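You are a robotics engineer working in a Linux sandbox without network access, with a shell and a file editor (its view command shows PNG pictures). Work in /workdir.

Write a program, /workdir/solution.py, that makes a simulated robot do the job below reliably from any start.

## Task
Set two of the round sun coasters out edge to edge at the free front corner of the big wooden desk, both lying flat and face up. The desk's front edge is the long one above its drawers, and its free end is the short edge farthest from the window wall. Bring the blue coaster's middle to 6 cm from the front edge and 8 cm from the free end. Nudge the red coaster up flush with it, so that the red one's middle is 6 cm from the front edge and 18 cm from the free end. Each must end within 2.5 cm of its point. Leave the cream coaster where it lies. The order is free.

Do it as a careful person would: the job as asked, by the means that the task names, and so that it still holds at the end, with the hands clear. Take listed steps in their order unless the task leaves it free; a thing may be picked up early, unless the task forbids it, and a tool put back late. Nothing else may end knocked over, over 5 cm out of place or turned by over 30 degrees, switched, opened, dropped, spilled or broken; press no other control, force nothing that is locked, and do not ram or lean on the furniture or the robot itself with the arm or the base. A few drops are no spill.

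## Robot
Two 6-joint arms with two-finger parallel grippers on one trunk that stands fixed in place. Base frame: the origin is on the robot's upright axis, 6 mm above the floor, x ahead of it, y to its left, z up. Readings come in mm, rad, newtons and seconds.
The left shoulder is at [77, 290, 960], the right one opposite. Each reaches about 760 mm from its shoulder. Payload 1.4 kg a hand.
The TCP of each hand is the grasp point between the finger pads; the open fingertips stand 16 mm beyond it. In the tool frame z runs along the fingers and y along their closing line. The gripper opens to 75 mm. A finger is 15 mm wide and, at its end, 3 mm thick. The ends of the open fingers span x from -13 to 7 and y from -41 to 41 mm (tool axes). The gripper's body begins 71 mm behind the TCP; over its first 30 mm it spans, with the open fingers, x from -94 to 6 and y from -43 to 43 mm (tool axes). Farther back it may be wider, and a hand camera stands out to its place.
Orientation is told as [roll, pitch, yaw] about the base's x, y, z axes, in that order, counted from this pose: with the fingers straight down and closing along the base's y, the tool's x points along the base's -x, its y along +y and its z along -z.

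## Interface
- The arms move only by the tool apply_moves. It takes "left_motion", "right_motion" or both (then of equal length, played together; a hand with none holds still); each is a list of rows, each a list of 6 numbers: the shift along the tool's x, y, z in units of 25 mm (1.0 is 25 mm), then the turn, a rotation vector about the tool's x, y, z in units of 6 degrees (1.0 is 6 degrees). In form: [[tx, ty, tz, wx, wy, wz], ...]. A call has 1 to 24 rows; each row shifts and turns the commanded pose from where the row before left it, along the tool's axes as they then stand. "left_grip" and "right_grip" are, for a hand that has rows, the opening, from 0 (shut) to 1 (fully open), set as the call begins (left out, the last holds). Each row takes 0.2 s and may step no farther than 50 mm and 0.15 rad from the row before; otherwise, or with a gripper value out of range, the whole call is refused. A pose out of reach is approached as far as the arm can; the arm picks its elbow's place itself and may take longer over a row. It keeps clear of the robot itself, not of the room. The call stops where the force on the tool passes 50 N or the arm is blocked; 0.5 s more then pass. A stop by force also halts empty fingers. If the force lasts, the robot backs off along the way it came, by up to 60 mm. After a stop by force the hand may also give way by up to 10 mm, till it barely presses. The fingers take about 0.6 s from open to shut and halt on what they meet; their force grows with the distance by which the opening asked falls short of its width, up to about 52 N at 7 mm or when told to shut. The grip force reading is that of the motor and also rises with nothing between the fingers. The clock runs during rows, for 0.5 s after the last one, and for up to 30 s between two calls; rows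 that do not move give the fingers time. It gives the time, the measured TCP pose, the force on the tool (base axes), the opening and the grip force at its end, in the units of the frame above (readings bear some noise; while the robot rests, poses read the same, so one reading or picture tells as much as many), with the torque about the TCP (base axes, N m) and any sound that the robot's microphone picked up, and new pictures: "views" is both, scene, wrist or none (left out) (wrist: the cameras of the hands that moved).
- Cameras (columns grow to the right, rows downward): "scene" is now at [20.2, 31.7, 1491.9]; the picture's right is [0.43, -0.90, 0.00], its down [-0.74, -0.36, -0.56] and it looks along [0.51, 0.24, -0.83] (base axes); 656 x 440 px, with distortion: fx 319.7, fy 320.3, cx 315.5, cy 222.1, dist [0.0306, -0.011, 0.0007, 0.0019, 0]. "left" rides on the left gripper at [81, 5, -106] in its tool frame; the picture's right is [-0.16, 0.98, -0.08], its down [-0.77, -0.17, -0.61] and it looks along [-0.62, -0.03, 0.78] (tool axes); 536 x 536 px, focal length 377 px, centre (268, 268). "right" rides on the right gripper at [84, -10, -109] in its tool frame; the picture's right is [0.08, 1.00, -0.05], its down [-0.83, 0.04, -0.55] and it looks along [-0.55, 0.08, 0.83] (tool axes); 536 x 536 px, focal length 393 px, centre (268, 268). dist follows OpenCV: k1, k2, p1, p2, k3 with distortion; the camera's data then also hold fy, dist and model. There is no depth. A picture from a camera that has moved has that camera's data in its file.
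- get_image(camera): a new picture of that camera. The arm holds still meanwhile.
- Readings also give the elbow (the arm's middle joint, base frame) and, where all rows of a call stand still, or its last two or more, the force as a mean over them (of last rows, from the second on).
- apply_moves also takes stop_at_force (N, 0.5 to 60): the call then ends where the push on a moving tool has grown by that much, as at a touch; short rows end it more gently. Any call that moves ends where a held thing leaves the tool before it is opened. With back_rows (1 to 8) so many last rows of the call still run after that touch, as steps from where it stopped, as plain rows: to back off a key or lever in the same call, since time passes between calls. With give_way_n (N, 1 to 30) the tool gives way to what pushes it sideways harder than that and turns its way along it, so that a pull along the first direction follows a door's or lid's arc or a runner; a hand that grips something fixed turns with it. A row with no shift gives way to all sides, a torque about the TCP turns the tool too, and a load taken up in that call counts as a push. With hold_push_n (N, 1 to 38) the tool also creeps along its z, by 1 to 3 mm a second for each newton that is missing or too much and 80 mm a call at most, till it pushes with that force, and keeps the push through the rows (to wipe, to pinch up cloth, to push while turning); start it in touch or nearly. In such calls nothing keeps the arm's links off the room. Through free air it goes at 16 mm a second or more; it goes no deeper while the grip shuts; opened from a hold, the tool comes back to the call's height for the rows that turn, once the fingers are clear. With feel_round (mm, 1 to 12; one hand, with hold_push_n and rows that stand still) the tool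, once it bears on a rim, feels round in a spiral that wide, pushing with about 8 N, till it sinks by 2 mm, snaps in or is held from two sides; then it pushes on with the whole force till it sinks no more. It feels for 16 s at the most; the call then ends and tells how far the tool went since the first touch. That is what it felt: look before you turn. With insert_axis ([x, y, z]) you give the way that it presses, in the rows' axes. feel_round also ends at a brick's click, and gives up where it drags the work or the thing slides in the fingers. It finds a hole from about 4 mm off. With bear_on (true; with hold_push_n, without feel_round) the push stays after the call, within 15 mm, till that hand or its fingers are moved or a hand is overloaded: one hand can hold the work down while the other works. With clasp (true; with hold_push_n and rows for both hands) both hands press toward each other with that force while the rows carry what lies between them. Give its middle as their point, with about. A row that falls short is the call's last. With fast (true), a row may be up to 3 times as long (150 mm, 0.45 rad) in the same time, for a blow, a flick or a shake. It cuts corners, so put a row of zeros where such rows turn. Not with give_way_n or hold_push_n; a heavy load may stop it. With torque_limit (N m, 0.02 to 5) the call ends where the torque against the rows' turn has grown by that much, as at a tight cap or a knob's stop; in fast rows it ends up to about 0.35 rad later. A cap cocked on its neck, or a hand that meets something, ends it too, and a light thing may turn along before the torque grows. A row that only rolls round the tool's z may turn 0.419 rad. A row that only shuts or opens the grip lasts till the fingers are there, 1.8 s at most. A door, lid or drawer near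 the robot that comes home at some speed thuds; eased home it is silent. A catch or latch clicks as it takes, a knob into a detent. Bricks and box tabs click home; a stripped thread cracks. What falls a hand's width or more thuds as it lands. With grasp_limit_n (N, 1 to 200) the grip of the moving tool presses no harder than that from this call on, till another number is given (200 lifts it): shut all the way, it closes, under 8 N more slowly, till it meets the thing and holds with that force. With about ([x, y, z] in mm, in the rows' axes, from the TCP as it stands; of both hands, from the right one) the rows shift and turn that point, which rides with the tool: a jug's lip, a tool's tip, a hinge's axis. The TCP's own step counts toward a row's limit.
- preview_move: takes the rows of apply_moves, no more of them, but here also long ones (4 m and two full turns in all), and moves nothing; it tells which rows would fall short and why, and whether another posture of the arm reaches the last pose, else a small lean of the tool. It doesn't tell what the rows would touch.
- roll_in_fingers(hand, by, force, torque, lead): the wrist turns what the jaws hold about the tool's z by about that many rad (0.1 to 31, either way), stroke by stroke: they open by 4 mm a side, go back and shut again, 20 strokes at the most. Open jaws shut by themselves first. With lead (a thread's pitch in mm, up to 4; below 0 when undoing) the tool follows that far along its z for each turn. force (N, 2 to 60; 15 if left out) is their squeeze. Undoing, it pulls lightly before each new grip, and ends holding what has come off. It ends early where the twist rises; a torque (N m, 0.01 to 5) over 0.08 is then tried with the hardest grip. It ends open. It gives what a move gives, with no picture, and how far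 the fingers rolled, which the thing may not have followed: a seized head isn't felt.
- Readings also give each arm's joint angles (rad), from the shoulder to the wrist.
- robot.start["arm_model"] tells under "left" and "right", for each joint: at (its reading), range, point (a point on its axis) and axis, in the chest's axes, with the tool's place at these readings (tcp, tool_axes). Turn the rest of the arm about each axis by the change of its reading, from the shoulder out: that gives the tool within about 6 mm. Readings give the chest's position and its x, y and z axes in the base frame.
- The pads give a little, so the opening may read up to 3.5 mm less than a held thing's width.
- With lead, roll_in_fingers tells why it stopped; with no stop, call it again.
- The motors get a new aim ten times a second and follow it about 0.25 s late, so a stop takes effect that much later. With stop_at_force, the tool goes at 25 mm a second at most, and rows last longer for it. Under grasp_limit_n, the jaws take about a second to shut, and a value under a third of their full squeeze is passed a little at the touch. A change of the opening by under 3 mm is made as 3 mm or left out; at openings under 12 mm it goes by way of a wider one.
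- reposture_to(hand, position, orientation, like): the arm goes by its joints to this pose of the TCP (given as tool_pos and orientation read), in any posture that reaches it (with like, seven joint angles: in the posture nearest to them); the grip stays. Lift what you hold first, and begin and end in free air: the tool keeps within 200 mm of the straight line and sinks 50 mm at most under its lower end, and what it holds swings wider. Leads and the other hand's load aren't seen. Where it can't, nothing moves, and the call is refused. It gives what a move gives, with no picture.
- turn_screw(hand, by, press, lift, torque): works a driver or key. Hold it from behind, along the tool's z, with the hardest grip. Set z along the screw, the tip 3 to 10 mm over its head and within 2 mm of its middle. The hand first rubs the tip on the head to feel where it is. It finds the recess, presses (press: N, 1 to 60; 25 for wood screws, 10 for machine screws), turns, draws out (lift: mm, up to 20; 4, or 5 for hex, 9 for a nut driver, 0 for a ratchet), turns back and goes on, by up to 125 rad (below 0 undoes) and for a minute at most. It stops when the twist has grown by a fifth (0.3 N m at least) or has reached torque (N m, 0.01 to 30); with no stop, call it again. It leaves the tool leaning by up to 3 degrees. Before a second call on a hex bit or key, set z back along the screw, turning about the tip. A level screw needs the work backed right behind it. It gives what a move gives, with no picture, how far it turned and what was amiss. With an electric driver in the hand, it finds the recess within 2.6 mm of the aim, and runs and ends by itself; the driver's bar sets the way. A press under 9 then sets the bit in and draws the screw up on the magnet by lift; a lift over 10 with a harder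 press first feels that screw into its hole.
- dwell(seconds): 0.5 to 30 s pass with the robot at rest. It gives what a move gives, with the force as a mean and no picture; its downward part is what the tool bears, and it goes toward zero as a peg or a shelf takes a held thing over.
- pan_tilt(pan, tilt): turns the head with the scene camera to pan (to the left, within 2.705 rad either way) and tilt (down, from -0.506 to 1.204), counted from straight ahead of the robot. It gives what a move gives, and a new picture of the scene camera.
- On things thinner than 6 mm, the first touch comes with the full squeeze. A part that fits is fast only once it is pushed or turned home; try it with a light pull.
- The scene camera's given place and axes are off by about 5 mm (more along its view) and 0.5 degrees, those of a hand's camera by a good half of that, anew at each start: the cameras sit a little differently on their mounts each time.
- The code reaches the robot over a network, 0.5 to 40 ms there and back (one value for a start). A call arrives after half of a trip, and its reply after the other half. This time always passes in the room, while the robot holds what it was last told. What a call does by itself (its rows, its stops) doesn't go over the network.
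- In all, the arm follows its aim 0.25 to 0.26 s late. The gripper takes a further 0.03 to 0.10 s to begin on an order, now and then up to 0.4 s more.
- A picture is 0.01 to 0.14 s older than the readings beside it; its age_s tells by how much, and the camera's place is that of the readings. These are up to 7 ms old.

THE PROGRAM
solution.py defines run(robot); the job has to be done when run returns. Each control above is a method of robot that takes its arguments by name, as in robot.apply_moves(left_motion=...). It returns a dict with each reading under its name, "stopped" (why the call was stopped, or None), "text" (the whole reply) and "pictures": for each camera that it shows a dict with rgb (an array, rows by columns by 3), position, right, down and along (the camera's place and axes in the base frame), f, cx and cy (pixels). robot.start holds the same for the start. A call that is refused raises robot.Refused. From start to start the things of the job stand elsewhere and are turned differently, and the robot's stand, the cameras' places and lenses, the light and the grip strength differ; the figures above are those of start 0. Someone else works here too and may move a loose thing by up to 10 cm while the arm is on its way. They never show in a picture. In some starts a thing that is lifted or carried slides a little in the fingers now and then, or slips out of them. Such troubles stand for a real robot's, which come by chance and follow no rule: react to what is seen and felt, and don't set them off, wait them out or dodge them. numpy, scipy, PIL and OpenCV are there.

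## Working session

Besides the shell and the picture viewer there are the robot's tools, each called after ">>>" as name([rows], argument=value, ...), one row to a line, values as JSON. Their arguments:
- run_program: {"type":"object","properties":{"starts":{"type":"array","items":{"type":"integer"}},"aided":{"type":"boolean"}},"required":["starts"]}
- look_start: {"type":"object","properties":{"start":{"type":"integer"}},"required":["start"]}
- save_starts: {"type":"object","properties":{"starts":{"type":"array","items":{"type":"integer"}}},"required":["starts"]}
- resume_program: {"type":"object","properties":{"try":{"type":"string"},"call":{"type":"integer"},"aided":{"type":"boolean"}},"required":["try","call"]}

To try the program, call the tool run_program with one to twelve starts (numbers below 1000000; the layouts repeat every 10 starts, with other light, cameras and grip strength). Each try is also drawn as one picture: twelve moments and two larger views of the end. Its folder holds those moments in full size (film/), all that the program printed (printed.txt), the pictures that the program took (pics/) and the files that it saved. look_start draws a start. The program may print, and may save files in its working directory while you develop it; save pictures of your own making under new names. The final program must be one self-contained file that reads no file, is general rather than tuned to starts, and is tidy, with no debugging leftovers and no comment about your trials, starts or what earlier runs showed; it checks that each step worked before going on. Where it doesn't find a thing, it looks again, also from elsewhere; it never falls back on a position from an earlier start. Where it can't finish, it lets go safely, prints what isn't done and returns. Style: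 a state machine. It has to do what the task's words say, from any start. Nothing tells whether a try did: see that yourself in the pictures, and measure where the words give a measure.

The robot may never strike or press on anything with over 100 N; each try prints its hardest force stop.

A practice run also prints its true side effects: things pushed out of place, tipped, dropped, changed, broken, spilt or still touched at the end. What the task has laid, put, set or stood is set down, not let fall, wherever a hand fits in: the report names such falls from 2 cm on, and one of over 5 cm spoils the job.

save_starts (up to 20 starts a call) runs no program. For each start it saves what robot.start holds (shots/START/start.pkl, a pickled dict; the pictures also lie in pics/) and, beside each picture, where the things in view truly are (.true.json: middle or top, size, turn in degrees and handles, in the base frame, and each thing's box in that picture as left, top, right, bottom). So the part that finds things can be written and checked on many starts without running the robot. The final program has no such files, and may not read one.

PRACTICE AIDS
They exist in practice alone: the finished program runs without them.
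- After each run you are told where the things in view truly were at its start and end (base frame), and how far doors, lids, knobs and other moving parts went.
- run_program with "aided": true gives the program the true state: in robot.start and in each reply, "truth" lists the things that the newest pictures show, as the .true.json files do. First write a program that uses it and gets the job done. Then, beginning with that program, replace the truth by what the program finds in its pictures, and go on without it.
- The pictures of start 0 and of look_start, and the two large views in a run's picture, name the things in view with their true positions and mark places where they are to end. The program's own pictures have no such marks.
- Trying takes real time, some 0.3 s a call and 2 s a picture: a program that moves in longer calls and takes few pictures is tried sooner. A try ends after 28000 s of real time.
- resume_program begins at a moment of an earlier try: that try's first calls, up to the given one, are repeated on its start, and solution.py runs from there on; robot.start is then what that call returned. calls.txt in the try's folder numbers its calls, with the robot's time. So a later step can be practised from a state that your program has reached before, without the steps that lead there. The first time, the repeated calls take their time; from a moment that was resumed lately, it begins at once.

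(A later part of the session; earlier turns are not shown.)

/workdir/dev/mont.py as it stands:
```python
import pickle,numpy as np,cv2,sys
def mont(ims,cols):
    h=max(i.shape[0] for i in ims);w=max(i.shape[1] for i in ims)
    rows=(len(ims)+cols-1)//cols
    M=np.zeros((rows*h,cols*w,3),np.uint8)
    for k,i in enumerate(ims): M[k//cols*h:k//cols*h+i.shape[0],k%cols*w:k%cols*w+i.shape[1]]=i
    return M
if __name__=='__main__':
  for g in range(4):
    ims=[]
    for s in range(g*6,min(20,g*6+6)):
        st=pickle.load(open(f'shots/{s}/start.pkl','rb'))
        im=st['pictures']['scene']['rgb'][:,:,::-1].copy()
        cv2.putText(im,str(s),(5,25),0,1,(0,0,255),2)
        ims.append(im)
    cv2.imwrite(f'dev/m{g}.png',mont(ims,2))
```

View /workdir/dev/z.png

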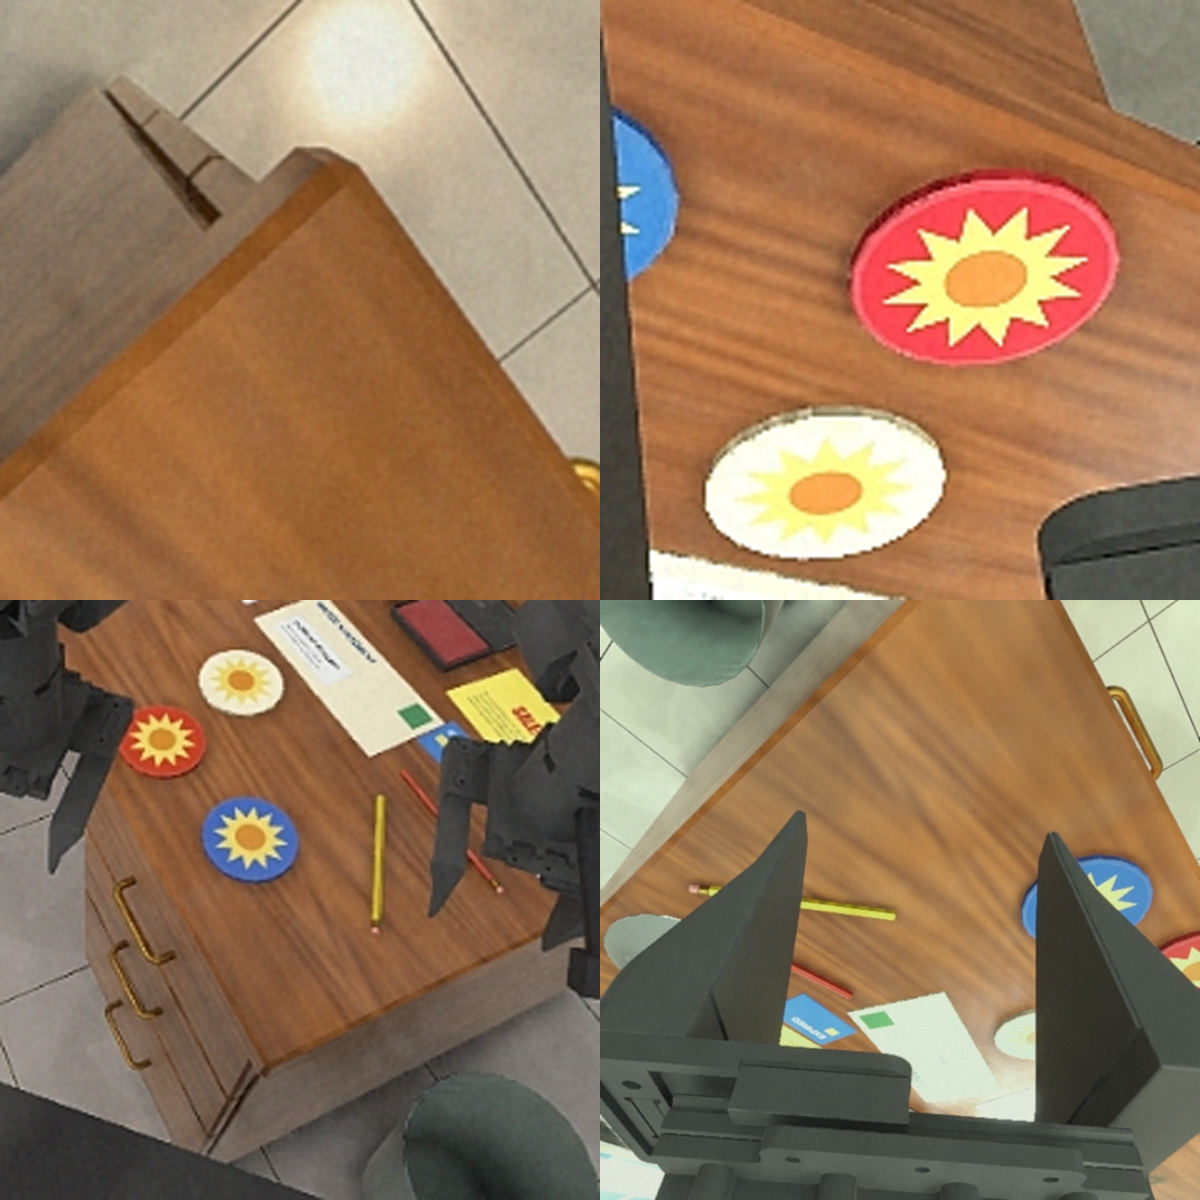

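```bash
cd /workdir; cat > dev/lib.py <<'E'
import numpy as np, cv2, pickle
from scipy.spatial.transform import Rotation as Rot, Slerp
np.set_printoptions(precision=1,suppress=True,linewidth=200)
DOWN=np.diag([-1.,1.,-1.])
def rpy_to_R(o): return Rot.from_euler('xyz',o).as_matrix()@DOWN
def attitude(heading,lean): return Rot.from_euler('ZY',[heading,-lean]).as_matrix()@DOWN
class Arm:
    def __init__(s,robot,side):
        s.robot=robot;s.side=side;s.read(robot.start);s.cp=s.p.copy();s.cR=s.R.copy()
        s.base=np.array(robot.start['arm_model'][side]['point'][0][:2])
    def read(s,r):
        s.p=np.array(r[s.side+'_tool_pos']);s.R=rpy_to_R(r[s.side+'_orientation']);s.F=np.array(r[s.side+'_contact_force']);s.q=np.array(r[s.side+'_joint angles']);s.last=r
    def count(s,p,R,step): 
        return max(1,int(np.ceil(max(np.linalg.norm(p-s.cp)/step,Rot.from_matrix(s.cR.T@R).magnitude()/0.12))))
    def rows(s,p,R,n):
        w=Rot.from_matrix(s.cR.T@R).as_rotvec()/n;d=(p-s.cp)/n;out=[];Rc=s.cR
        for i in range(n):
            out.append([*(Rc.T@d/25),*(np.degrees(w)/6)]);Rc=Rc@Rot.from_rotvec(w).as_matrix()
        s.cp=np.array(p,float);s.cR=R
        return [[float(x) for x in r] for r in out]
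    def go(s,p,R=None,step=35,grip=None,still=0,tag='',**kw):
        p=np.array(p,float);R=s.cR if R is None else R
        n=min(24-still,s.count(p,R,step))
        a={s.side+'_motion':s.rows(p,R,n)+[[0]*6]*still}
        if grip is not None:a[s.side+'_grip']=grip
        r=s.robot.apply_moves(**a,**kw);s.read(r);s.show(tag);return r
    def show(s,tag):
        print(tag,s.side[0],'t%.1f'%s.last['clock'],'cmd',s.cp,'err',s.p-s.cp,'rot',np.degrees(Rot.from_matrix(s.R@s.cR.T).as_rotvec()),'F',s.F,s.last['stopped'] or '')
def both(robot,L,R,pl,Rl,pr,Rr,**kw):
    pl=np.array(pl,float);pr=np.array(pr,float)
    n=max(L.count(pl,Rl,35),R.count(pr,Rr,35))
    r=robot.apply_moves(left_motion=L.rows(pl,Rl,n),right_motion=R.rows(pr,Rr,n),**kw);L.read(r);R.read(r);L.show('both');R.show('both');return r
E
cat > dev/e1.py <<'E'
def run(robot):
    L=Arm(robot,'left');R=Arm(robot,'right')
    print(robot.preview_move(left_motion=[[0]*6])['text'])
    r=both(robot,L,R,[270,440,980],attitude(.5,0.1),[270,-440,980],attitude(-.5,0.1),left_grip=0,right_grip=0)
    print(r['text']);print([k for k in r])
    print(robot.preview_move(left_motion=[[0]*6]))
    print(robot.preview_move(left_motion=[[-20,0,0,0,0,0]]))
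    for i in range(2): L.go(L.cp,tag='still')
    r=robot.pan_tilt(pan=0.05,tilt=0.95)
    T=r['truth'];print(T if not isinstance(T,list) else [t['name'] for t in T])
    T=T['things'] if isinstance(T,dict) else T
    cs=[t for t in T if t['name']=='coaster'];print(cs)
    b=min(cs,key=lambda t:t['centre'][0]+t['centre'][1]);z=b['foot_top_z'][1];c=np.array(b['centre'][:2])
    h=np.arctan2(*(c-R.base)[::-1]);A=attitude(h,0.5)
    tip=lambda xy,zz:np.array([*xy,zz])-A[:,2]*16
    R.go(tip(c,z+120),A,views='both')
    R.go(tip(c,z+35),A,views='both')
    for k in range(20):
        R.go(R.cp-[0,0,3],tag='down %d'%(35-3*k-3))
        if R.F[2]>18:break
    robot.get_image(camera='right')
    for k in range(5):
        r=R.go(R.cp+[-20,-10,0],step=5,tag='drag',views='scene')
        print([t['centre'] for t in r['truth'] if t['name']=='coaster'])
    robot.get_image(camera='right')
    R.go(R.cp+[0,0,60],views='both',step=10)
E
cat dev/lib.py dev/e1.py > solution.py
```

```text
(no output)
```

>>> run_program(starts=[0], aided=true)

```text
start 0: the program ran to its end; ended at 34 s after 37 calls; force stops 0; side effects: none; picture: runs/003_start0/film.png
truly, at the start (base frame, mm): coaster middle [530.0, -18.0, 782.0], turned -34.0 degrees; desk top top [1195.0, 211.0, 779.0], turned -135.0 degrees; coaster middle [619.0, 127.0, 782.0], turned 118.0 degrees; blunt pencil middle [559.0, -206.0, 783.0], turned -119.0 degrees; blunt pencil middle [620.0, -246.0, 783.0], turned -148.0 degrees; old backup disc middle [646.0, -339.0, 780.0], turned -135.0 degrees; expired member card middle [715.0, -237.0, 779.0], turned -134.0 degrees; top right desk drawer middle [573.0, -54.0, 609.0], slid to 0.0 (shut 0.0, open 307.0)
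truly, at the end (base frame, mm): coaster middle [432.0, -70.0, 782.0], turned -34.0 degrees; desk top top [1195.0, 211.0, 779.0], turned -135.0 degrees; coaster middle [619.0, 127.0, 782.0], turned 118.0 degrees; blunt pencil middle [559.0, -206.0, 783.0], turned -119.0 degrees; blunt pencil middle [620.0, -246.0, 783.0], turned -148.0 degrees; top right desk drawer middle [573.0, -54.0, 609.0], slid to 0.0 (shut 0.0, open 307.0); coaster middle [730.0, 37.0, 782.0], turned -135.0 degrees; expired member card middle [715.0, -237.0, 779.0], turned -134.0 degrees; old backup disc middle [646.0, -339.0, 780.0], turned -135.0 degrees; letter middle [799.0, -76.0, 780.0], turned -133.0 degrees; junk postcard middle [789.0, -284.0, 780.0], turned -138.0 degrees; middle right desk drawer middle [570.0, -52.0, 415.0], slid to 0.0 (shut 0.0, open 307.0)
truly, parts that move: top right desk drawer slides from 0 (shut) to 307 (open) mm: 0 at the start, 0 to 0 on the way, 0 at the end; middle right desk drawer slides from 0 (shut) to 307 (open) mm: 0 at the start, 0 to 0 on the way, 0 at the end
.6 cmd [523.4 -21.9 820. ] err [0.4 0.2 8.7] rot [ 0.2 -0.5 -0.3] F [-0.6 -0.1  2.4] 
down 17 r t14.3 cmd [523.4 -21.9 817. ] err [0.6 1.4 9. ] rot [ 0.2 -0.6 -0.2] F [ 0.4 -0.3  1.6] 
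down 14 r t15.0 cmd [523.4 -21.9 814. ] err [0.9 1.7 8.5] rot [ 0.2 -0.5 -0.2] F [-0.2  0.2  1.8] 
down 11 r t15.8 cmd [523.4 -21.9 811. ] err [1.7 0.9 8.5] rot [ 0.2 -0.5 -0.3] F [4.3 4.4 0.1] 
down 8 r t16.5 cmd [523.4 -21.9 808. ] err [1.3 2.1 9.6] rot [ 0.2 -0.6 -0.2] F [0.1 0.6 2.5] 
down 5 r t17.2 cmd [523.4 -21.9 805. ] err [1.3 2.1 9.2] rot [ 0.3 -0.7 -0.2] F [5.1 2.1 1.3] 
down 2 r t17.9 cmd [523.4 -21.9 802. ] err [1.7 1.8 9.1] rot [ 0.2 -0.6 -0.3] F [0.2 0.5 2.2] 
down -1 r t18.7 cmd [523.4 -21.9 799. ] err [1.8 1.6 9.2] rot [ 0.2 -0.6 -0.3] F [-0.9 -0.5  2.8] 
down -4 r t19.4 cmd [523.4 -21.9 796. ] err [ 2.5  1.7 10.7] rot [ 0.4 -0.8 -0.3] F [-0.2  0.   2.9] 
down -7 r t20.1 cmd [523.4 -21.9 793. ] err [ 3.6  2.4 13.8] rot [ 0.6 -1.1 -0.3] F [0.8 1.1 1.4] 
down -10 r t20.9 cmd [523.4 -21.9 790. ] err [ 5.2  3.3 16.2] rot [ 0.8 -1.5 -0.3] F [-0.3  0.2  2.3] 
down -13 r t21.6 cmd [523.4 -21.9 787. ] err [ 7.8  4.6 19.6] rot [ 1.1 -2.1 -0.3] F [2.9 1.6 4. ] 
down -16 r t22.3 cmd [523.4 -21.9 784. ] err [ 8.7  6.  22.2] rot [ 1.4 -2.5 -0.3] F [-4.1 -1.7  4. ] 
down -19 r t23.1 cmd [523.4 -21.9 781. ] err [10.9  7.7 25.2] rot [ 1.7 -3.1 -0.3] F [-3.4 -2.   4.8] 
down -22 r t23.8 cmd [523.4 -21.9 778. ] err [12.2  9.7 27.7] rot [ 2.  -3.5 -0.2] F [-0.5 -0.4  7.3] 
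down -25 r t24.5 cmd [523.4 -21.9 775. ] err [14.  10.  30.8] rot [ 2.2 -3.9 -0.2] F [-2.4 -0.6  5.7] 
drag r t26.1 cmd [503.4 -31.9 775. ] err [27.7 17.1 31.3] rot [ 3.6 -6.3 -0.3] F [5.1 2.7 5.5] 
[[538.0, -12.0, 782.0], [619.0, 127.0, 782.0], [730.0, 37.0, 782.0]]
drag r t27.6 cmd [483.4 -41.9 775. ] err [29.4 16.5 30.9] rot [ 3.9 -6.6 -0.1] F [4.3 3.1 5.4] 
[[520.0, -23.0, 782.0], [619.0, 127.0, 782.0], [730.0, 37.0, 782.0]]
drag r t29.2 cmd [463.4 -51.9 775. ] err [30.7 16.9 30.8] rot [ 4.1 -6.8 -0.1] F [4.9 3.3 4.5] 
[[502.0, -33.0, 782.0], [619.0, 127.0, 782.0], [730.0, 37.0, 782.0]]
drag r t30.7 cmd [443.4 -61.9 775. ] err [32.5 17.5 30.5] rot [ 4.1 -7.  -0. ] F [4.2 1.8 6.3] 
[[485.0, -42.0, 782.0], [619.0, 127.0, 782.0], [730.0, 37.0, 782.0]]
drag r t32.3 cmd [423.4 -71.9 775. ] err [33.5 18.1 30.3] rot [ 4.3 -7.2  0. ] F [3.3 1.8 5.8] 
[[466.0, -52.0, 782.0], [619.0, 127.0, 782.0], [730.0, 37.0, 782.0]]
 r t34.1 cmd [423.4 -71.9 835. ] err [-0.1 -2.7 -6.3] rot [-0.5  0.7  0.1] F [-0.1 -0.8 -2.3]
```

```bash
cd /workdir; head -42 runs/003_start0/printed.txt | cut -c1-900; ls runs/003_start0 runs/003_start0/pics
```

```text
every row is in reach
both l t2.4 cmd [270. 440. 980.] err [-2.1 -2.2  1.1] rot [0.2 0.5 0.1] F [-4.  -4.3 -4. ] 
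both r t2.4 cmd [ 270. -440.  980.] err [ 0.3 -0.9 -1.9] rot [-0.4 -0.2  0. ] F [-3.3  3.6 -2.9] 
clock: 2.4
left_tool_pos: [267.9, 437.8, 981.1]
left_orientation: [0.007, -0.094, 0.501]
left_contact_force: [-4.0, -4.3, -4.0]
left_ft_torque: [0.07, 0.03, 0.05]
left_width: 0.0
left_gripper_force: 40.0
left_joint angles: [-0.572, -0.007, 0.0, 1.815, 1.237, 1.571, -0.072]
left_elbow: [74.9, 309.9, 1224.0]
right_tool_pos: [270.3, -440.9, 978.1]
right_orientation: [-0.005, -0.107, -0.499]
right_contact_force: [-3.3, 3.6, -2.9]
right_ft_torque: [-0.08, -0.02, 0.0]
right_width: 0.0
right_gripper_force: 40.1
right_joint angles: [-0.578, -0.003, 0.0, 1.824, 1.216, 1.567, -0.079]
right_elbow: [75.9, -309.8, 1224.1]
left joints allow a turn about the tool's z of: [2.094, -2.269]
right joints allow a turn about the tool's z of: [2.269, -2.094]
chest position: [-0.0, -0.0, 960.0]
chest axes: [[1.0, 0.0, 0.0], [0.0, 1.0, 0.0], [0.0, 0.0, 1.0]]
head pan, tilt: [0.447, 0.972]
['stopped', 'text', 'clock', 'left_tool_pos', 'left_orientation', 'left_contact_force', 'left_ft_torque', 'left_width', 'left_gripper_force', 'left_joint angles', 'left_elbow', 'right_tool_pos', 'right_orientation', 'right_contact_force', 'right_ft_torque', 'right_width', 'right_gripper_force', 'right_joint angles', 'right_elbow', "left joints allow a turn about the tool's z of", "right joints allow a turn about the tool's z of", 'chest position', 'chest axes', 'head pan, tilt', 'truth', 'pictures']
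{'stopped': None, 'text': 'every row is in reach', 'every row is in reach': '', 'truth': [{'name': 'coaster', 'centre': [530.0, -18.0, 782.0], 'size': [103.0, 103.0, 7.0], 'yaw': -34.0, 'tilt': 0, 'foot_top_z': [779.0, 786.0]}, {'name': 'desk top', 'top': [1195.0, 211.0, 779.0], 'size': [1651.0, 805.0], 'yaw': -135.0}, {'name': 'coaster', 'centre': [619.0, 127.0, 782.0], 'size': [103.0, 103.0, 7.0], 'yaw': 118.0, 'tilt': 0, 'foot_top_z': [779.0, 786.0]}, {'name': 'blunt pencil', 'centre': [559.0, -206.0, 783.0], 'size': [184.0, 7.0, 8.0], 'yaw': -119.0, 'tilt': 0, 'foot_top_z': [779.0, 787.0]}, {'name': 'old backup disc', 'centre': [646.0, -339.0, 780.0], 'size': [124.0, 124.0, 1.0], 'yaw': -135.0, 'tilt': 0, 'foot_top_z': [779.0, 780.0]}, {'name': 'blunt pencil', 'centre': [620.0, -246.0, 783.0], 'size': [184.0, 7.0, 8.0], 'yaw': -148.0, 'tilt': 0, 'foot_top_z': [779.0, 787.0]}], 'pictu
{'stopped': None, 'text': 'left hand would fall short: row 1 (row 1: joint 4 at its end (1 is at the shoulder); short by 341.0 mm and 0.0 rad; no clear posture reaches the last pose from here)', 'left hand would fall short': 'row 1 (row 1: joint 4 at its end (1 is at the shoulder); short by 341.0 mm and 0.0 rad; no clear posture reaches the last pose from here)', 'truth': [{'name': 'coaster', 'centre': [530.0, -18.0, 782.0], 'size': [103.0, 103.0, 7.0], 'yaw': -34.0, 'tilt': 0, 'foot_top_z': [779.0, 786.0]}, {'name': 'desk top', 'top': [1195.0, 211.0, 779.0], 'size': [1651.0, 805.0], 'yaw': -135.0}, {'name': 'coaster', 'centre': [619.0, 127.0, 782.0], 'size': [103.0, 103.0, 7.0], 'yaw': 118.0, 'tilt': 0, 'foot_top_z': [779.0, 786.0]}, {'name': 'blunt pencil', 'centre': [559.0, -206.0, 783.0], 'size': [184.0, 7.0, 8.0], 'yaw': -119.0, 'tilt': 0, 'foot_top_z': [779.0, 787.0]}, {'name': 'ol
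still l t3.2 cmd [270. 440. 980.] err [-2.  -2.   1.1] rot [0.2 0.5 0.1] F [-1.4 -1.9 -2.5] 
still l t3.9 cmd [270. 440. 980.] err [-2.  -2.   1.1] rot [0.2 0.5 0.1] F [-2.1 -1.7 -1.5] 
['coaster', 'desk top', 'coaster', 'blunt pencil', 'old backup disc', 'blunt pencil']
[{'name': 'coaster', 'centre': [530.0, -18.0, 782.0], 'size': [103.0, 103.0, 7.0], 'yaw': -34.0, 'tilt': 0, 'foot_top_z': [779.0, 786.0]}, {'name': 'coaster', 'centre': [619.0, 127.0, 782.0], 'size': [103.0, 103.0, 7.0], 'yaw': 118.0, 'tilt': 0, 'foot_top_z': [779.0, 786.0]}]
 r t8.7 cmd [523.4 -21.9 920. ] err [-2.9 -4.1  6. ] rot [ 0.2 -0.5 -0.5] F [-11.   -6.5  -2.7] 
 r t9.9 cmd [523.4 -21.9 835. ] err [-1.6  0.7  8.9] rot [ 0.3 -0.7 -0.3] F [3.7 1.1 2.1] 
down 32 r t10.6 cmd [523.4 -21.9 832. ] err [-1.9  1.6  8.1] rot [ 0.3 -0.5 -0.2] F [-3.2 -1.3  1.1] 
down 29 r t11.4 cmd [523.4 -21.9 829. ] err [-1.6  1.9  8.1] rot [ 0.3 -0.5 -0.2] F [-2.9 -2.1  0.5] 
down 26 r t12.1 cmd [523.4 -21.9 826. ] err [-0.7  1.5  9. ] rot [ 0.1 -0.4 -0.3] F [ 0.2 -0.2  1.1] 
down 23 r t12.8 cmd [523.4 -21.9 823. ] err [0.3 0.9 9.7] rot [ 0.3 -0.7 -0.3] F [-1.1  0.   2.3] 
down 20 r t13.6 cmd [523.4 -21.9 820. ] err [0.4 0.2 8.7] rot [ 0.2 -0.5 -0.3] F [-0.6 -0.1  2.4] 
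down 17 r t14.3 cmd [523.4 -21.9 817. ] err [0.6 1.4 9. ] rot [ 0.2 -0.6 -0.2] F [ 0.4 -0.3  1.6] 
down 14 r t15.0 cmd [523.4 -21.9 814. ] err [0.9 1.7 8.5] rot [ 0.2 -0.5 -0.2] F [-0.2  0.2  1.8] 
down 11 r t15.8 cmd [523.4 -21.9 811. ] err [1.7 0.9 8.5] rot [ 0.2 -0.5 -0.3] F [4.3 4.4 0.1] 
runs/003_start0:
calls.txt
film
film.png
pics
printed.txt
solution.py

runs/003_start0/pics:
000_left.json
000_left.png
000_right.json
000_right.png
000_scene.json
000_scene.png
007_scene.json
007_scene.png
008_right.json
008_right.png
008_scene.json
008_scene.png
009_right.json
009_right.png
009_scene.json
009_scene.png
032_right.json
032_right.png
033_scene.json
033_scene.png
034_scene.json
034_scene.png
035_scene.json
035_scene.png
036_scene.json
036_scene.png
037_scene.json
037_scene.png
038_right.json
038_right.png
039_right.json
039_right.png
039_scene.json
039_scene.png
```

View /workdir/runs/003_start0/film.png

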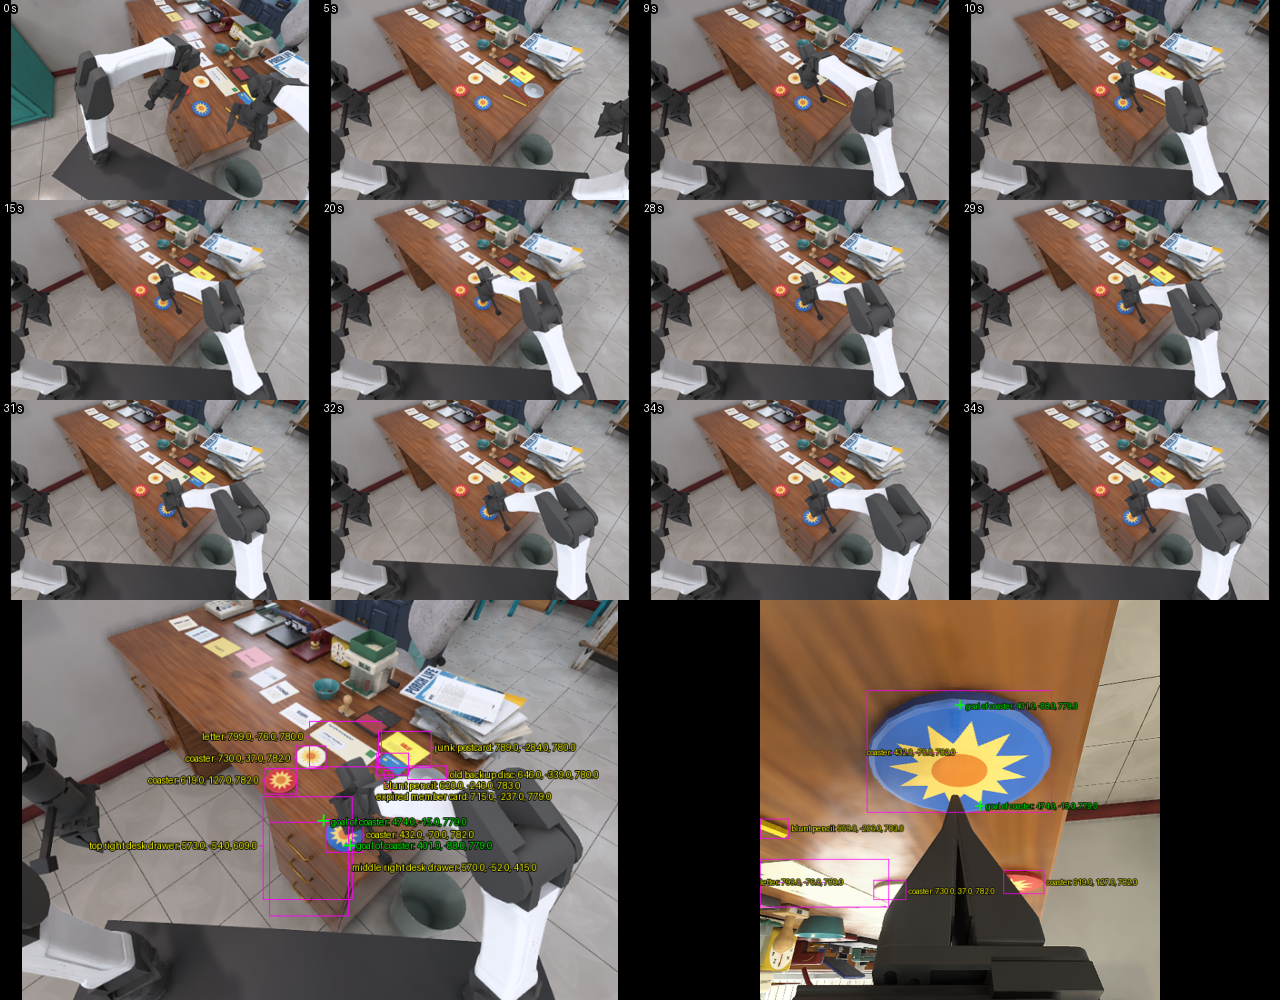

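```bash
cd /workdir; python3 -c "
import cv2,numpy as np,sys
sys.path.insert(0,'dev')
from mont import mont
d='runs/003_start0/pics/'
s=cv2.imread(d+'007_scene.png')
s2=cv2.imread(d+'035_scene.png')
ims=[cv2.imread(d+n+'.png') for n in ['008_right','032_right','038_right']]+[cv2.resize(s[110:378,200:468],(536,536),interpolation=cv2.INTER_CUBIC)]
cv2.imwrite('dev/z.png',mont(ims,2))"
```

```text
(no output)
```

View /workdir/dev/z.png

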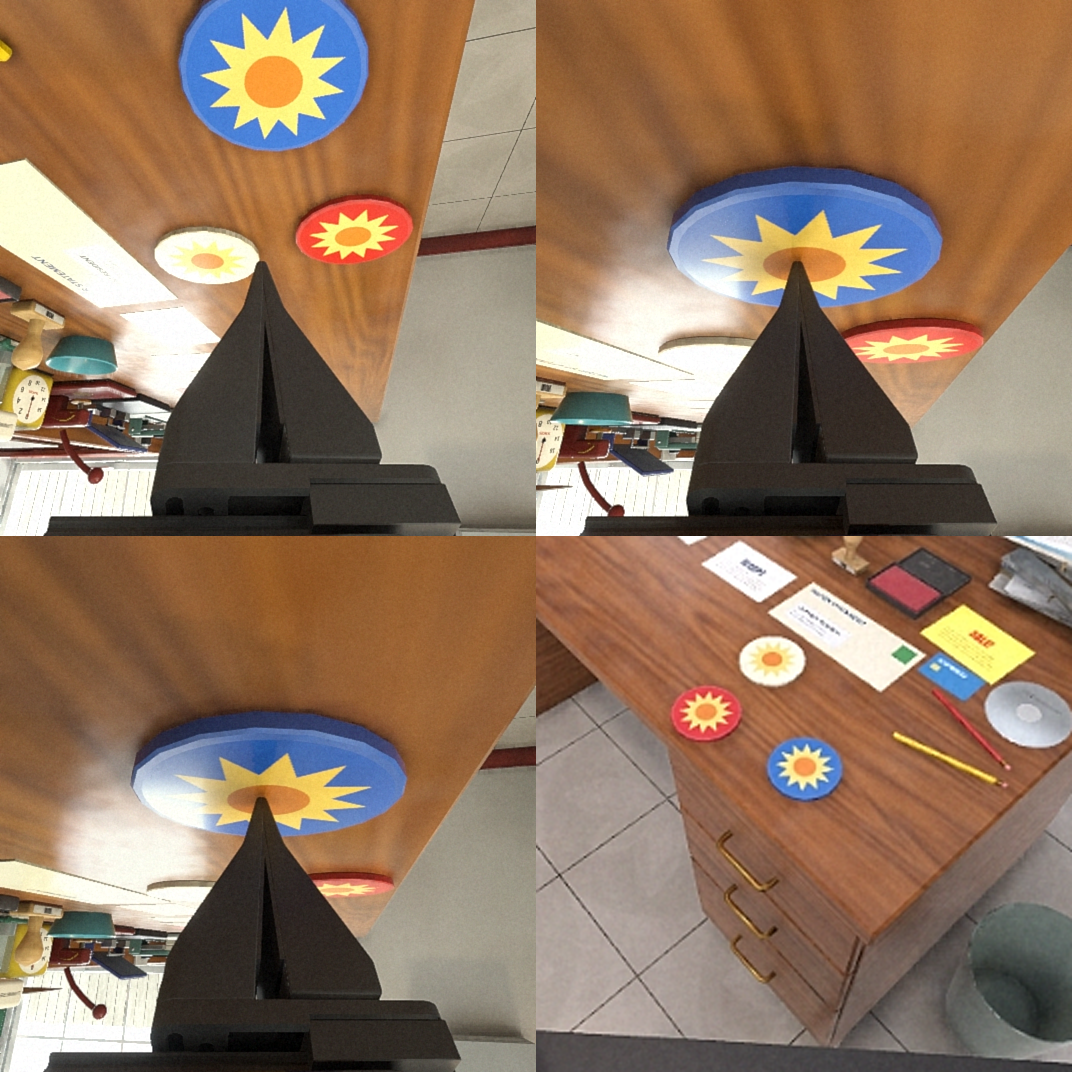

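```bash
cd /workdir; cat > dev/e2.py <<'E'
def run(robot):
    L=Arm(robot,'left');R=Arm(robot,'right');L.show=R.show=lambda t:None
    r=both(robot,L,R,[250,460,1000],attitude(.7,0.1),[200,-500,1000],attitude(-.95,0.1),left_grip=0,right_grip=0)
    P=[]
    for pan,tilt in[(0.0,0.92),(0.25,0.8)]:
        r=robot.pan_tilt(pan=pan,tilt=tilt);P.append(r['pictures']['scene'])
    pickle.dump(P,open('park.pkl','wb'))
E
cat dev/lib.py dev/e2.py > solution.py
```

```text
(no output)
```

>>> run_program(starts=[0,1,2,3,4,5,6,7,8,9,17,19], aided=true)

```text
start 0: the program ran to its end; ended at 5 s after 3 calls; force stops 0; side effects: none; picture: runs/004_start0/film.png
truly, at the start (base frame, mm): coaster middle [530.0, -18.0, 782.0], turned -34.0 degrees; desk top top [1195.0, 211.0, 779.0], turned -135.0 degrees; coaster middle [619.0, 127.0, 782.0], turned 118.0 degrees; blunt pencil middle [559.0, -206.0, 783.0], turned -119.0 degrees; blunt pencil middle [620.0, -246.0, 783.0], turned -148.0 degrees; old backup disc middle [646.0, -339.0, 780.0], turned -135.0 degrees; expired member card middle [715.0, -237.0, 779.0], turned -134.0 degrees; top right desk drawer middle [573.0, -54.0, 609.0], slid to 0.0 (shut 0.0, open 307.0)
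truly, at the end (base frame, mm): coaster middle [530.0, -18.0, 782.0], turned -34.0 degrees; desk top top [1195.0, 211.0, 779.0], turned -135.0 degrees; coaster middle [619.0, 127.0, 782.0], turned 118.0 degrees
truly, parts that move: top right desk drawer slides from 0 (shut) to 307 (open) mm: 0 at the start, 0 to 0 on the way, 0 at the end

start 1: the program ran to its end; ended at 5 s after 3 calls; force stops 0; side effects: none; picture: runs/004_start1/film.png
truly, at the start (base frame, mm): coaster middle [414.0, -57.0, 736.0], turned -144.0 degrees; desk top top [1084.0, 153.0, 733.0], turned -137.0 degrees; coaster middle [538.0, 74.0, 736.0], turned -146.0 degrees; blunt pencil middle [509.0, -177.0, 736.0], turned -102.0 degrees; blunt pencil middle [539.0, -254.0, 736.0], turned -126.0 degrees; old backup disc middle [556.0, -337.0, 734.0], turned -137.0 degrees; expired member card middle [624.0, -235.0, 733.0], turned -132.0 degrees; coaster middle [647.0, 8.0, 736.0], turned -137.0 degrees; top right desk drawer middle [498.0, -71.0, 575.0], slid to 0.0 (shut 0.0, open 284.0); junk postcard middle [690.0, -292.0, 733.0], turned -140.0 degrees; letter middle [707.0, -99.0, 734.0], turned -135.0 degrees
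truly, at the end (base frame, mm): coaster middle [414.0, -57.0, 736.0], turned -144.0 degrees; desk top top [1084.0, 153.0, 733.0], turned -137.0 degrees; coaster middle [538.0, 74.0, 736.0], turned -146.0 degrees
truly, parts that move: top right desk drawer slides from 0 (shut) to 284 (open) mm: 0 at the start, 0 to 0 on the way, 0 at the end

start 2: the program ran to its end; ended at 6 s after 3 calls; force stops 0; side effects: none; picture: runs/004_start2/film.png
truly, at the start (base frame, mm): coaster middle [473.0, 93.0, 799.0], turned 56.0 degrees; desk top top [1121.0, 360.0, 795.0], turned -131.0 degrees; coaster middle [581.0, 232.0, 799.0], turned -29.0 degrees; blunt pencil middle [561.0, -37.0, 799.0], turned -130.0 degrees; blunt pencil middle [585.0, -121.0, 799.0], turned -137.0 degrees; coaster middle [669.0, 151.0, 799.0], turned -131.0 degrees; old backup disc middle [614.0, -231.0, 796.0], turned -131.0 degrees; top right desk drawer middle [519.0, 48.0, 625.0], slid to 0.0 (shut 0.0, open 307.0); expired member card middle [675.0, -113.0, 796.0], turned -126.0 degrees
truly, at the end (base frame, mm): coaster middle [473.0, 93.0, 799.0], turned 56.0 degrees; desk top top [1121.0, 360.0, 795.0], turned -131.0 degrees; coaster middle [581.0, 232.0, 799.0], turned -29.0 degrees
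truly, parts that move: top right desk drawer slides from 0 (shut) to 307 (open) mm: 0 at the start, 0 to 0 on the way, 0 at the end

start 3: the program ran to its end; ended at 6 s after 3 calls; force stops 0; side effects: none; picture: runs/004_start3/film.png
truly, at the start (base frame, mm): coaster middle [474.0, 6.0, 770.0], turned 40.0 degrees; desk top top [1155.0, 209.0, 766.0], turned -137.0 degrees; coaster middle [640.0, 196.0, 770.0], turned 126.0 degrees; blunt pencil middle [565.0, -169.0, 770.0], turned -138.0 degrees; blunt pencil middle [580.0, -185.0, 770.0], turned -137.0 degrees; top right desk drawer middle [543.0, -25.0, 601.0], slid to 0.0 (shut 0.0, open 297.0); old backup disc middle [604.0, -304.0, 767.0], turned -137.0 degrees; expired member card middle [675.0, -197.0, 767.0], turned -132.0 degrees; coaster middle [698.0, 57.0, 770.0], turned -137.0 degrees
truly, at the end (base frame, mm): coaster middle [474.0, 6.0, 770.0], turned 40.0 degrees; desk top top [1155.0, 209.0, 766.0], turned -137.0 degrees; coaster middle [640.0, 196.0, 770.0], turned 126.0 degrees
truly, parts that move: top right desk drawer slides from 0 (shut) to 297 (open) mm: 0 at the start, 0 to 0 on the way, 0 at the end

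start 4: the program ran to its end; ended at 5 s after 3 calls; force stops 0; side effects: none; picture: runs/004_start4/film.png
truly, at the start (base frame, mm): coaster middle [458.0, -1.0, 779.0], turned -44.0 degrees; desk top top [1109.0, 338.0, 775.0], turned -130.0 degrees; coaster middle [561.0, 207.0, 779.0], turned 67.0 degrees; blunt pencil middle [572.0, -139.0, 779.0], turned -130.0 degrees; blunt pencil middle [577.0, -73.0, 779.0], turned -134.0 degrees; old backup disc middle [611.0, -258.0, 776.0], turned -130.0 degrees; expired member card middle [670.0, -139.0, 776.0], turned -125.0 degrees; top right desk drawer middle [513.0, 19.0, 605.0], slid to 0.0 (shut 0.0, open 306.0); coaster middle [661.0, 123.0, 779.0], turned -130.0 degrees
truly, at the end (base frame, mm): coaster middle [458.0, -1.0, 779.0], turned -44.0 degrees; desk top top [1109.0, 338.0, 775.0], turned -130.0 degrees; coaster middle [561.0, 207.0, 779.0], turned 67.0 degrees
truly, parts that move: top right desk drawer slides from 0 (shut) to 306 (open) mm: 0 at the start, 0 to 0 on the way, 0 at the end

start 5: the program ran to its end; ended at 5 s after 3 calls; force stops 0; side effects: none; picture: runs/004_start5/film.png
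truly, at the start (base frame, mm): coaster middle [464.0, 49.0, 788.0], turned -133.0 degrees; desk top top [1119.0, 274.0, 784.0], turned -133.0 degrees; coaster middle [523.0, 180.0, 788.0], turned -20.0 degrees; blunt pencil middle [494.0, -172.0, 788.0], turned -92.0 degrees; blunt pencil middle [578.0, -190.0, 788.0], turned -125.0 degrees; old backup disc middle [592.0, -300.0, 785.0], turned -133.0 degrees; top right desk drawer middle [507.0, -18.0, 613.0], slid to 0.0 (shut 0.0, open 307.0); expired member card middle [679.0, -170.0, 785.0], turned -138.0 degrees; coaster middle [660.0, 80.0, 788.0], turned -133.0 degrees
truly, at the end (base frame, mm): coaster middle [464.0, 49.0, 788.0], turned -133.0 degrees; desk top top [1119.0, 274.0, 784.0], turned -133.0 degrees; coaster middle [523.0, 180.0, 788.0], turned -20.0 degrees
truly, parts that move: top right desk drawer slides from 0 (shut) to 307 (open) mm: 0 at the start, 0 to 0 on the way, 0 at the end

start 6: the program ran to its end; ended at 5 s after 3 calls; force stops 0; side effects: none; picture: runs/004_start6/film.png
truly, at the start (base frame, mm): coaster middle [483.0, 37.0, 783.0], turned 143.0 degrees; desk top top [1162.0, 268.0, 780.0], turned -133.0 degrees; coaster middle [587.0, 183.0, 783.0], turned 116.0 degrees; blunt pencil middle [555.0, -160.0, 784.0], turned -156.0 degrees; blunt pencil middle [601.0, -209.0, 784.0], turned -143.0 degrees; old backup disc middle [629.0, -297.0, 780.0], turned -133.0 degrees; expired member card middle [680.0, -201.0, 780.0], turned -127.0 degrees; top right desk drawer middle [548.0, -15.0, 610.0], slid to 0.0 (shut 0.0, open 306.0)
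truly, at the end (base frame, mm): coaster middle [483.0, 37.0, 783.0], turned 143.0 degrees; desk top top [1162.0, 268.0, 780.0], turned -133.0 degrees; coaster middle [587.0, 183.0, 783.0], turned 116.0 degrees
truly, parts that move: top right desk drawer slides from 0 (shut) to 306 (open) mm: 0 at the start, 0 to 0 on the way, 0 at the end

start 7: the program ran to its end; ended at 5 s after 3 calls; force stops 0; side effects: none; picture: runs/004_start7/film.png
truly, at the start (base frame, mm): coaster middle [609.0, -81.0, 796.0], turned -104.0 degrees; desk top top [979.0, 567.0, 792.0], turned -93.0 degrees; coaster middle [596.0, 178.0, 796.0], turned -162.0 degrees
truly, at the end (base frame, mm): coaster middle [609.0, -81.0, 796.0], turned -104.0 degrees; desk top top [979.0, 567.0, 792.0], turned -93.0 degrees; coaster middle [596.0, 178.0, 796.0], turned -162.0 degrees

start 8: the program ran to its end; ended at 5 s after 3 calls; force stops 0; side effects: none; picture: runs/004_start8/film.png
truly, at the start (base frame, mm): coaster middle [484.0, 7.0, 754.0], turned -143.0 degrees; desk top top [1132.0, 209.0, 750.0], turned -137.0 degrees; coaster middle [573.0, 124.0, 754.0], turned -143.0 degrees; blunt pencil middle [508.0, -118.0, 754.0], turned -175.0 degrees; blunt pencil middle [567.0, -177.0, 754.0], turned -137.0 degrees; old backup disc middle [590.0, -293.0, 751.0], turned -137.0 degrees; expired member card middle [660.0, -188.0, 751.0], turned -132.0 degrees; top right desk drawer middle [531.0, -20.0, 588.0], slid to 0.0 (shut 0.0, open 291.0); junk postcard middle [727.0, -247.0, 751.0], turned -140.0 degrees; coaster middle [683.0, 61.0, 754.0], turned -137.0 degrees; letter middle [745.0, -49.0, 751.0], turned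 -135.0 degrees
truly, at the end (base frame, mm): coaster middle [484.0, 7.0, 754.0], turned -143.0 degrees; desk top top [1132.0, 209.0, 750.0], turned -137.0 degrees; coaster middle [573.0, 124.0, 754.0], turned -143.0 degrees
truly, parts that move: top right desk drawer slides from 0 (shut) to 291 (open) mm: 0 at the start, 0 to 0 on the way, 0 at the end

start 9: the program ran to its end; ended at 5 s after 3 calls; force stops 0; side effects: none; picture: runs/004_start9/film.png
truly, at the start (base frame, mm): coaster middle [601.0, -36.0, 789.0], turned -16.0 degrees; desk top top [954.0, 592.0, 785.0], turned -96.0 degrees; coaster middle [565.0, 183.0, 789.0], turned 79.0 degrees; coaster middle [699.0, 159.0, 789.0], turned -96.0 degrees
truly, at the end (base frame, mm): coaster middle [601.0, -36.0, 789.0], turned -16.0 degrees; desk top top [954.0, 592.0, 785.0], turned -96.0 degrees; coaster middle [565.0, 183.0, 789.0], turned 79.0 degrees

start 17: the program ran to its end; ended at 5 s after 3 calls; force stops 0; side effects: none; picture: runs/004_start17/film.png
truly, at the start (base frame, mm): coaster middle [609.0, -81.0, 796.0], turned -104.0 degrees; desk top top [979.0, 567.0, 792.0], turned -93.0 degrees; coaster middle [596.0, 178.0, 796.0], turned -162.0 degrees
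truly, at the end (base frame, mm): coaster middle [609.0, -81.0, 796.0], turned -104.0 degrees; desk top top [979.0, 567.0, 792.0], turned -93.0 degrees; coaster middle [596.0, 178.0, 796.0], turned -162.0 degrees

start 19: the program ran to its end; ended at 5 s after 3 calls; force stops 0; side effects: none; picture: runs/004_start19/film.png
truly, at the start (base frame, mm): coaster middle [601.0, -36.0, 789.0], turned -16.0 degrees; desk top top [954.0, 592.0, 785.0], turned -96.0 degrees; coaster middle [565.0, 183.0, 789.0], turned 79.0 degrees; coaster middle [699.0, 159.0, 789.0], turned -96.0 degrees
truly, at the end (base frame, mm): coaster middle [601.0, -36.0, 789.0], turned -16.0 degrees; desk top top [954.0, 592.0, 785.0], turned -96.0 degrees; coaster middle [565.0, 183.0, 789.0], turned 79.0 degrees
```

```bash
cd /workdir; cat > dev/truth.py <<'E'
import numpy as np,json,glob
def things(s):
    T={}
    for f in glob.glob(f'/workdir/shots/{s}/pics/*.true.json')+glob.glob(f'/workdir/shots/{s+10}/pics/*.true.json'):
        for t in json.load(open(f))['things']: T[(t['name'],tuple(t.get('centre',t.get('top'))))]=t
    return list(T.values())
LAY={}
offs=[]
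for s in range(10):
    T=things(s);d=[t for t in T if t['name']=='desk top'][0];dr=[t for t in T if t['name']=='top right desk drawer']
    a=np.degrees(np.arctan2(*(np.array(dr[0]['centre'][:2])-d['top'][:2])[::-1])) if dr else None
    if dr: offs.append(a-d['yaw'])
    LAY[s]=dict(d=d,a=a,T=T)
for s,l in LAY.items():
    d=l['d'];y=np.radians(l['a']-np.mean(offs) if l['a'] is not None else {7:-93.25,9:-95.8}[s]);k=d['size'][0]/1600
    eu=-np.array([np.cos(y),np.sin(y)]);ev=np.array([-np.sin(y),np.cos(y)])
    l.update(k=k,eu=eu,ev=ev,z=d['top'][2],C=np.array(d['top'][:2])-eu*830*k-ev*400*k)
    cs=sorted([t for t in l['T'] if t['name']=='coaster'],key=lambda t:(np.array(t['centre'][:2])-l['C'])@(eu+ev))
    l['blue']=np.array(cs[0]['centre'][:2]);l['red']=np.array(cs[1]['centre'][:2]);l['D']=cs[0]['size'][0]
    l['cream']=np.array(cs[2]['centre'][:2]) if len(cs)>2 else None
def uv(s,p): l=LAY[s%10];r=np.array(p[:2])-l['C'];return np.array([r@l['eu'],r@l['ev']])
if __name__=='__main__':
    print(np.round(offs,2))
    for s,g in[(0,(401,-88)),(0,(474,-15)),(7,(581,-188)),(7,(587,-84))]: print(uv(s,g)/LAY[s]['k'])
    for s,l in LAY.items(): print(s,l['k'].__round__(3),l['C'].round(),uv(s,l['blue']).round(),uv(s,l['red']).round(),None if l['cream'] is None else (uv(s,l['cream'])/l['k']).round(1))
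E
python3 dev/truth.py
cat > dev/cam.py <<'E'
import numpy as np,cv2
def project(p,X):
    q=(np.asarray(X,float)-p['position'])@np.array([p['right'],p['down'],p['along']]).T
    z=np.maximum(q[...,2],1e-3);x=q[...,0]/z;y=q[...,1]/z
    k1,k2,p1,p2,k3=p.get('dist',np.zeros(5));r=np.minimum(x*x+y*y,4);g=1+k1*r+k2*r*r+k3*r**3
    return np.stack([p['cx']+p['f']*(x*g+2*p1*x*y+p2*(r+2*x*x)),p['cy']+p.get('fy',p['f'])*(y*g+p1*(r+2*y*y)+2*p2*x*y)],-1)
def sample(p,X,im=None):
    uv=project(p,X).astype(np.float32)
    return cv2.remap(p['rgb'] if im is None else im,uv[...,0],uv[...,1],cv2.INTER_CUBIC)
E
cat > dev/v1.py <<'E'
import pickle,numpy as np,cv2
from truth import LAY
from cam import *
from mont import mont
ims=[]
for s in [0,1,2,3,4,5,6,7,8,9,17,19]:
    p=pickle.load(open(f'../runs/004_start{s}/park.pkl','rb'))[0];l=LAY[s%10]
    U,V=np.meshgrid(np.arange(800,-120,-2),np.arange(500,-140,-2))
    X=l['C']+U[...,None]*l['eu']+V[...,None]*l['ev'];X=np.dstack([X,np.full(U.shape,l['z'])])
    im=sample(p,X)[:,:,::-1].copy()
    for q in[(400,250),(400,100),(200,250),(30,250)]:cv2.circle(im,q,1,(0,255,0),-1)
    cv2.putText(im,str(s),(5,25),0,1,(0,0,255),2);ims.append(im)
cv2.imwrite('z.png',mont(ims,3))
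E
cd dev; python3 v1.py
```

```text
[-21.92 -22.08 -21.6  -22.08 -21.84 -21.49 -22.25 -22.14]
[81.02474891 60.75393785]
[181.07329152  60.75933262]
[82.16188732 58.46422129]
[182.5090425   58.55505825]
0 1.032 [ 298. -103.] [224. 104.] [390.  65.] None
1 0.956 [ 242. -106.] [160.  81.] [340.  69.] [391.8 200.4]
2 1.034 [248. -21.] [234.  96.] [409.  88.] [391.9 200.3]
3 1.0 [274. -62.] [193.  86.] [444.  59.] [391.6 200.6]
4 1.031 [243. -54.] [178. 131.] [404.  76.] [391.3 200.6]
5 1.034 [234. -78.] [250.  84.] [386.  38.] [391.7 200.1]
6 1.031 [275. -71.] [221.  77.] [399.  52.] [391.8 199.8]
7 1.038 [ 516. -270.] [194.  83.] [452.  55.] None
8 0.981 [268. -56.] [202. 101.] [346.  75.] [391.7 199.9]
9 1.043 [ 451. -227.] [205. 130.] [420.  72.] [392.3 198.7]
```

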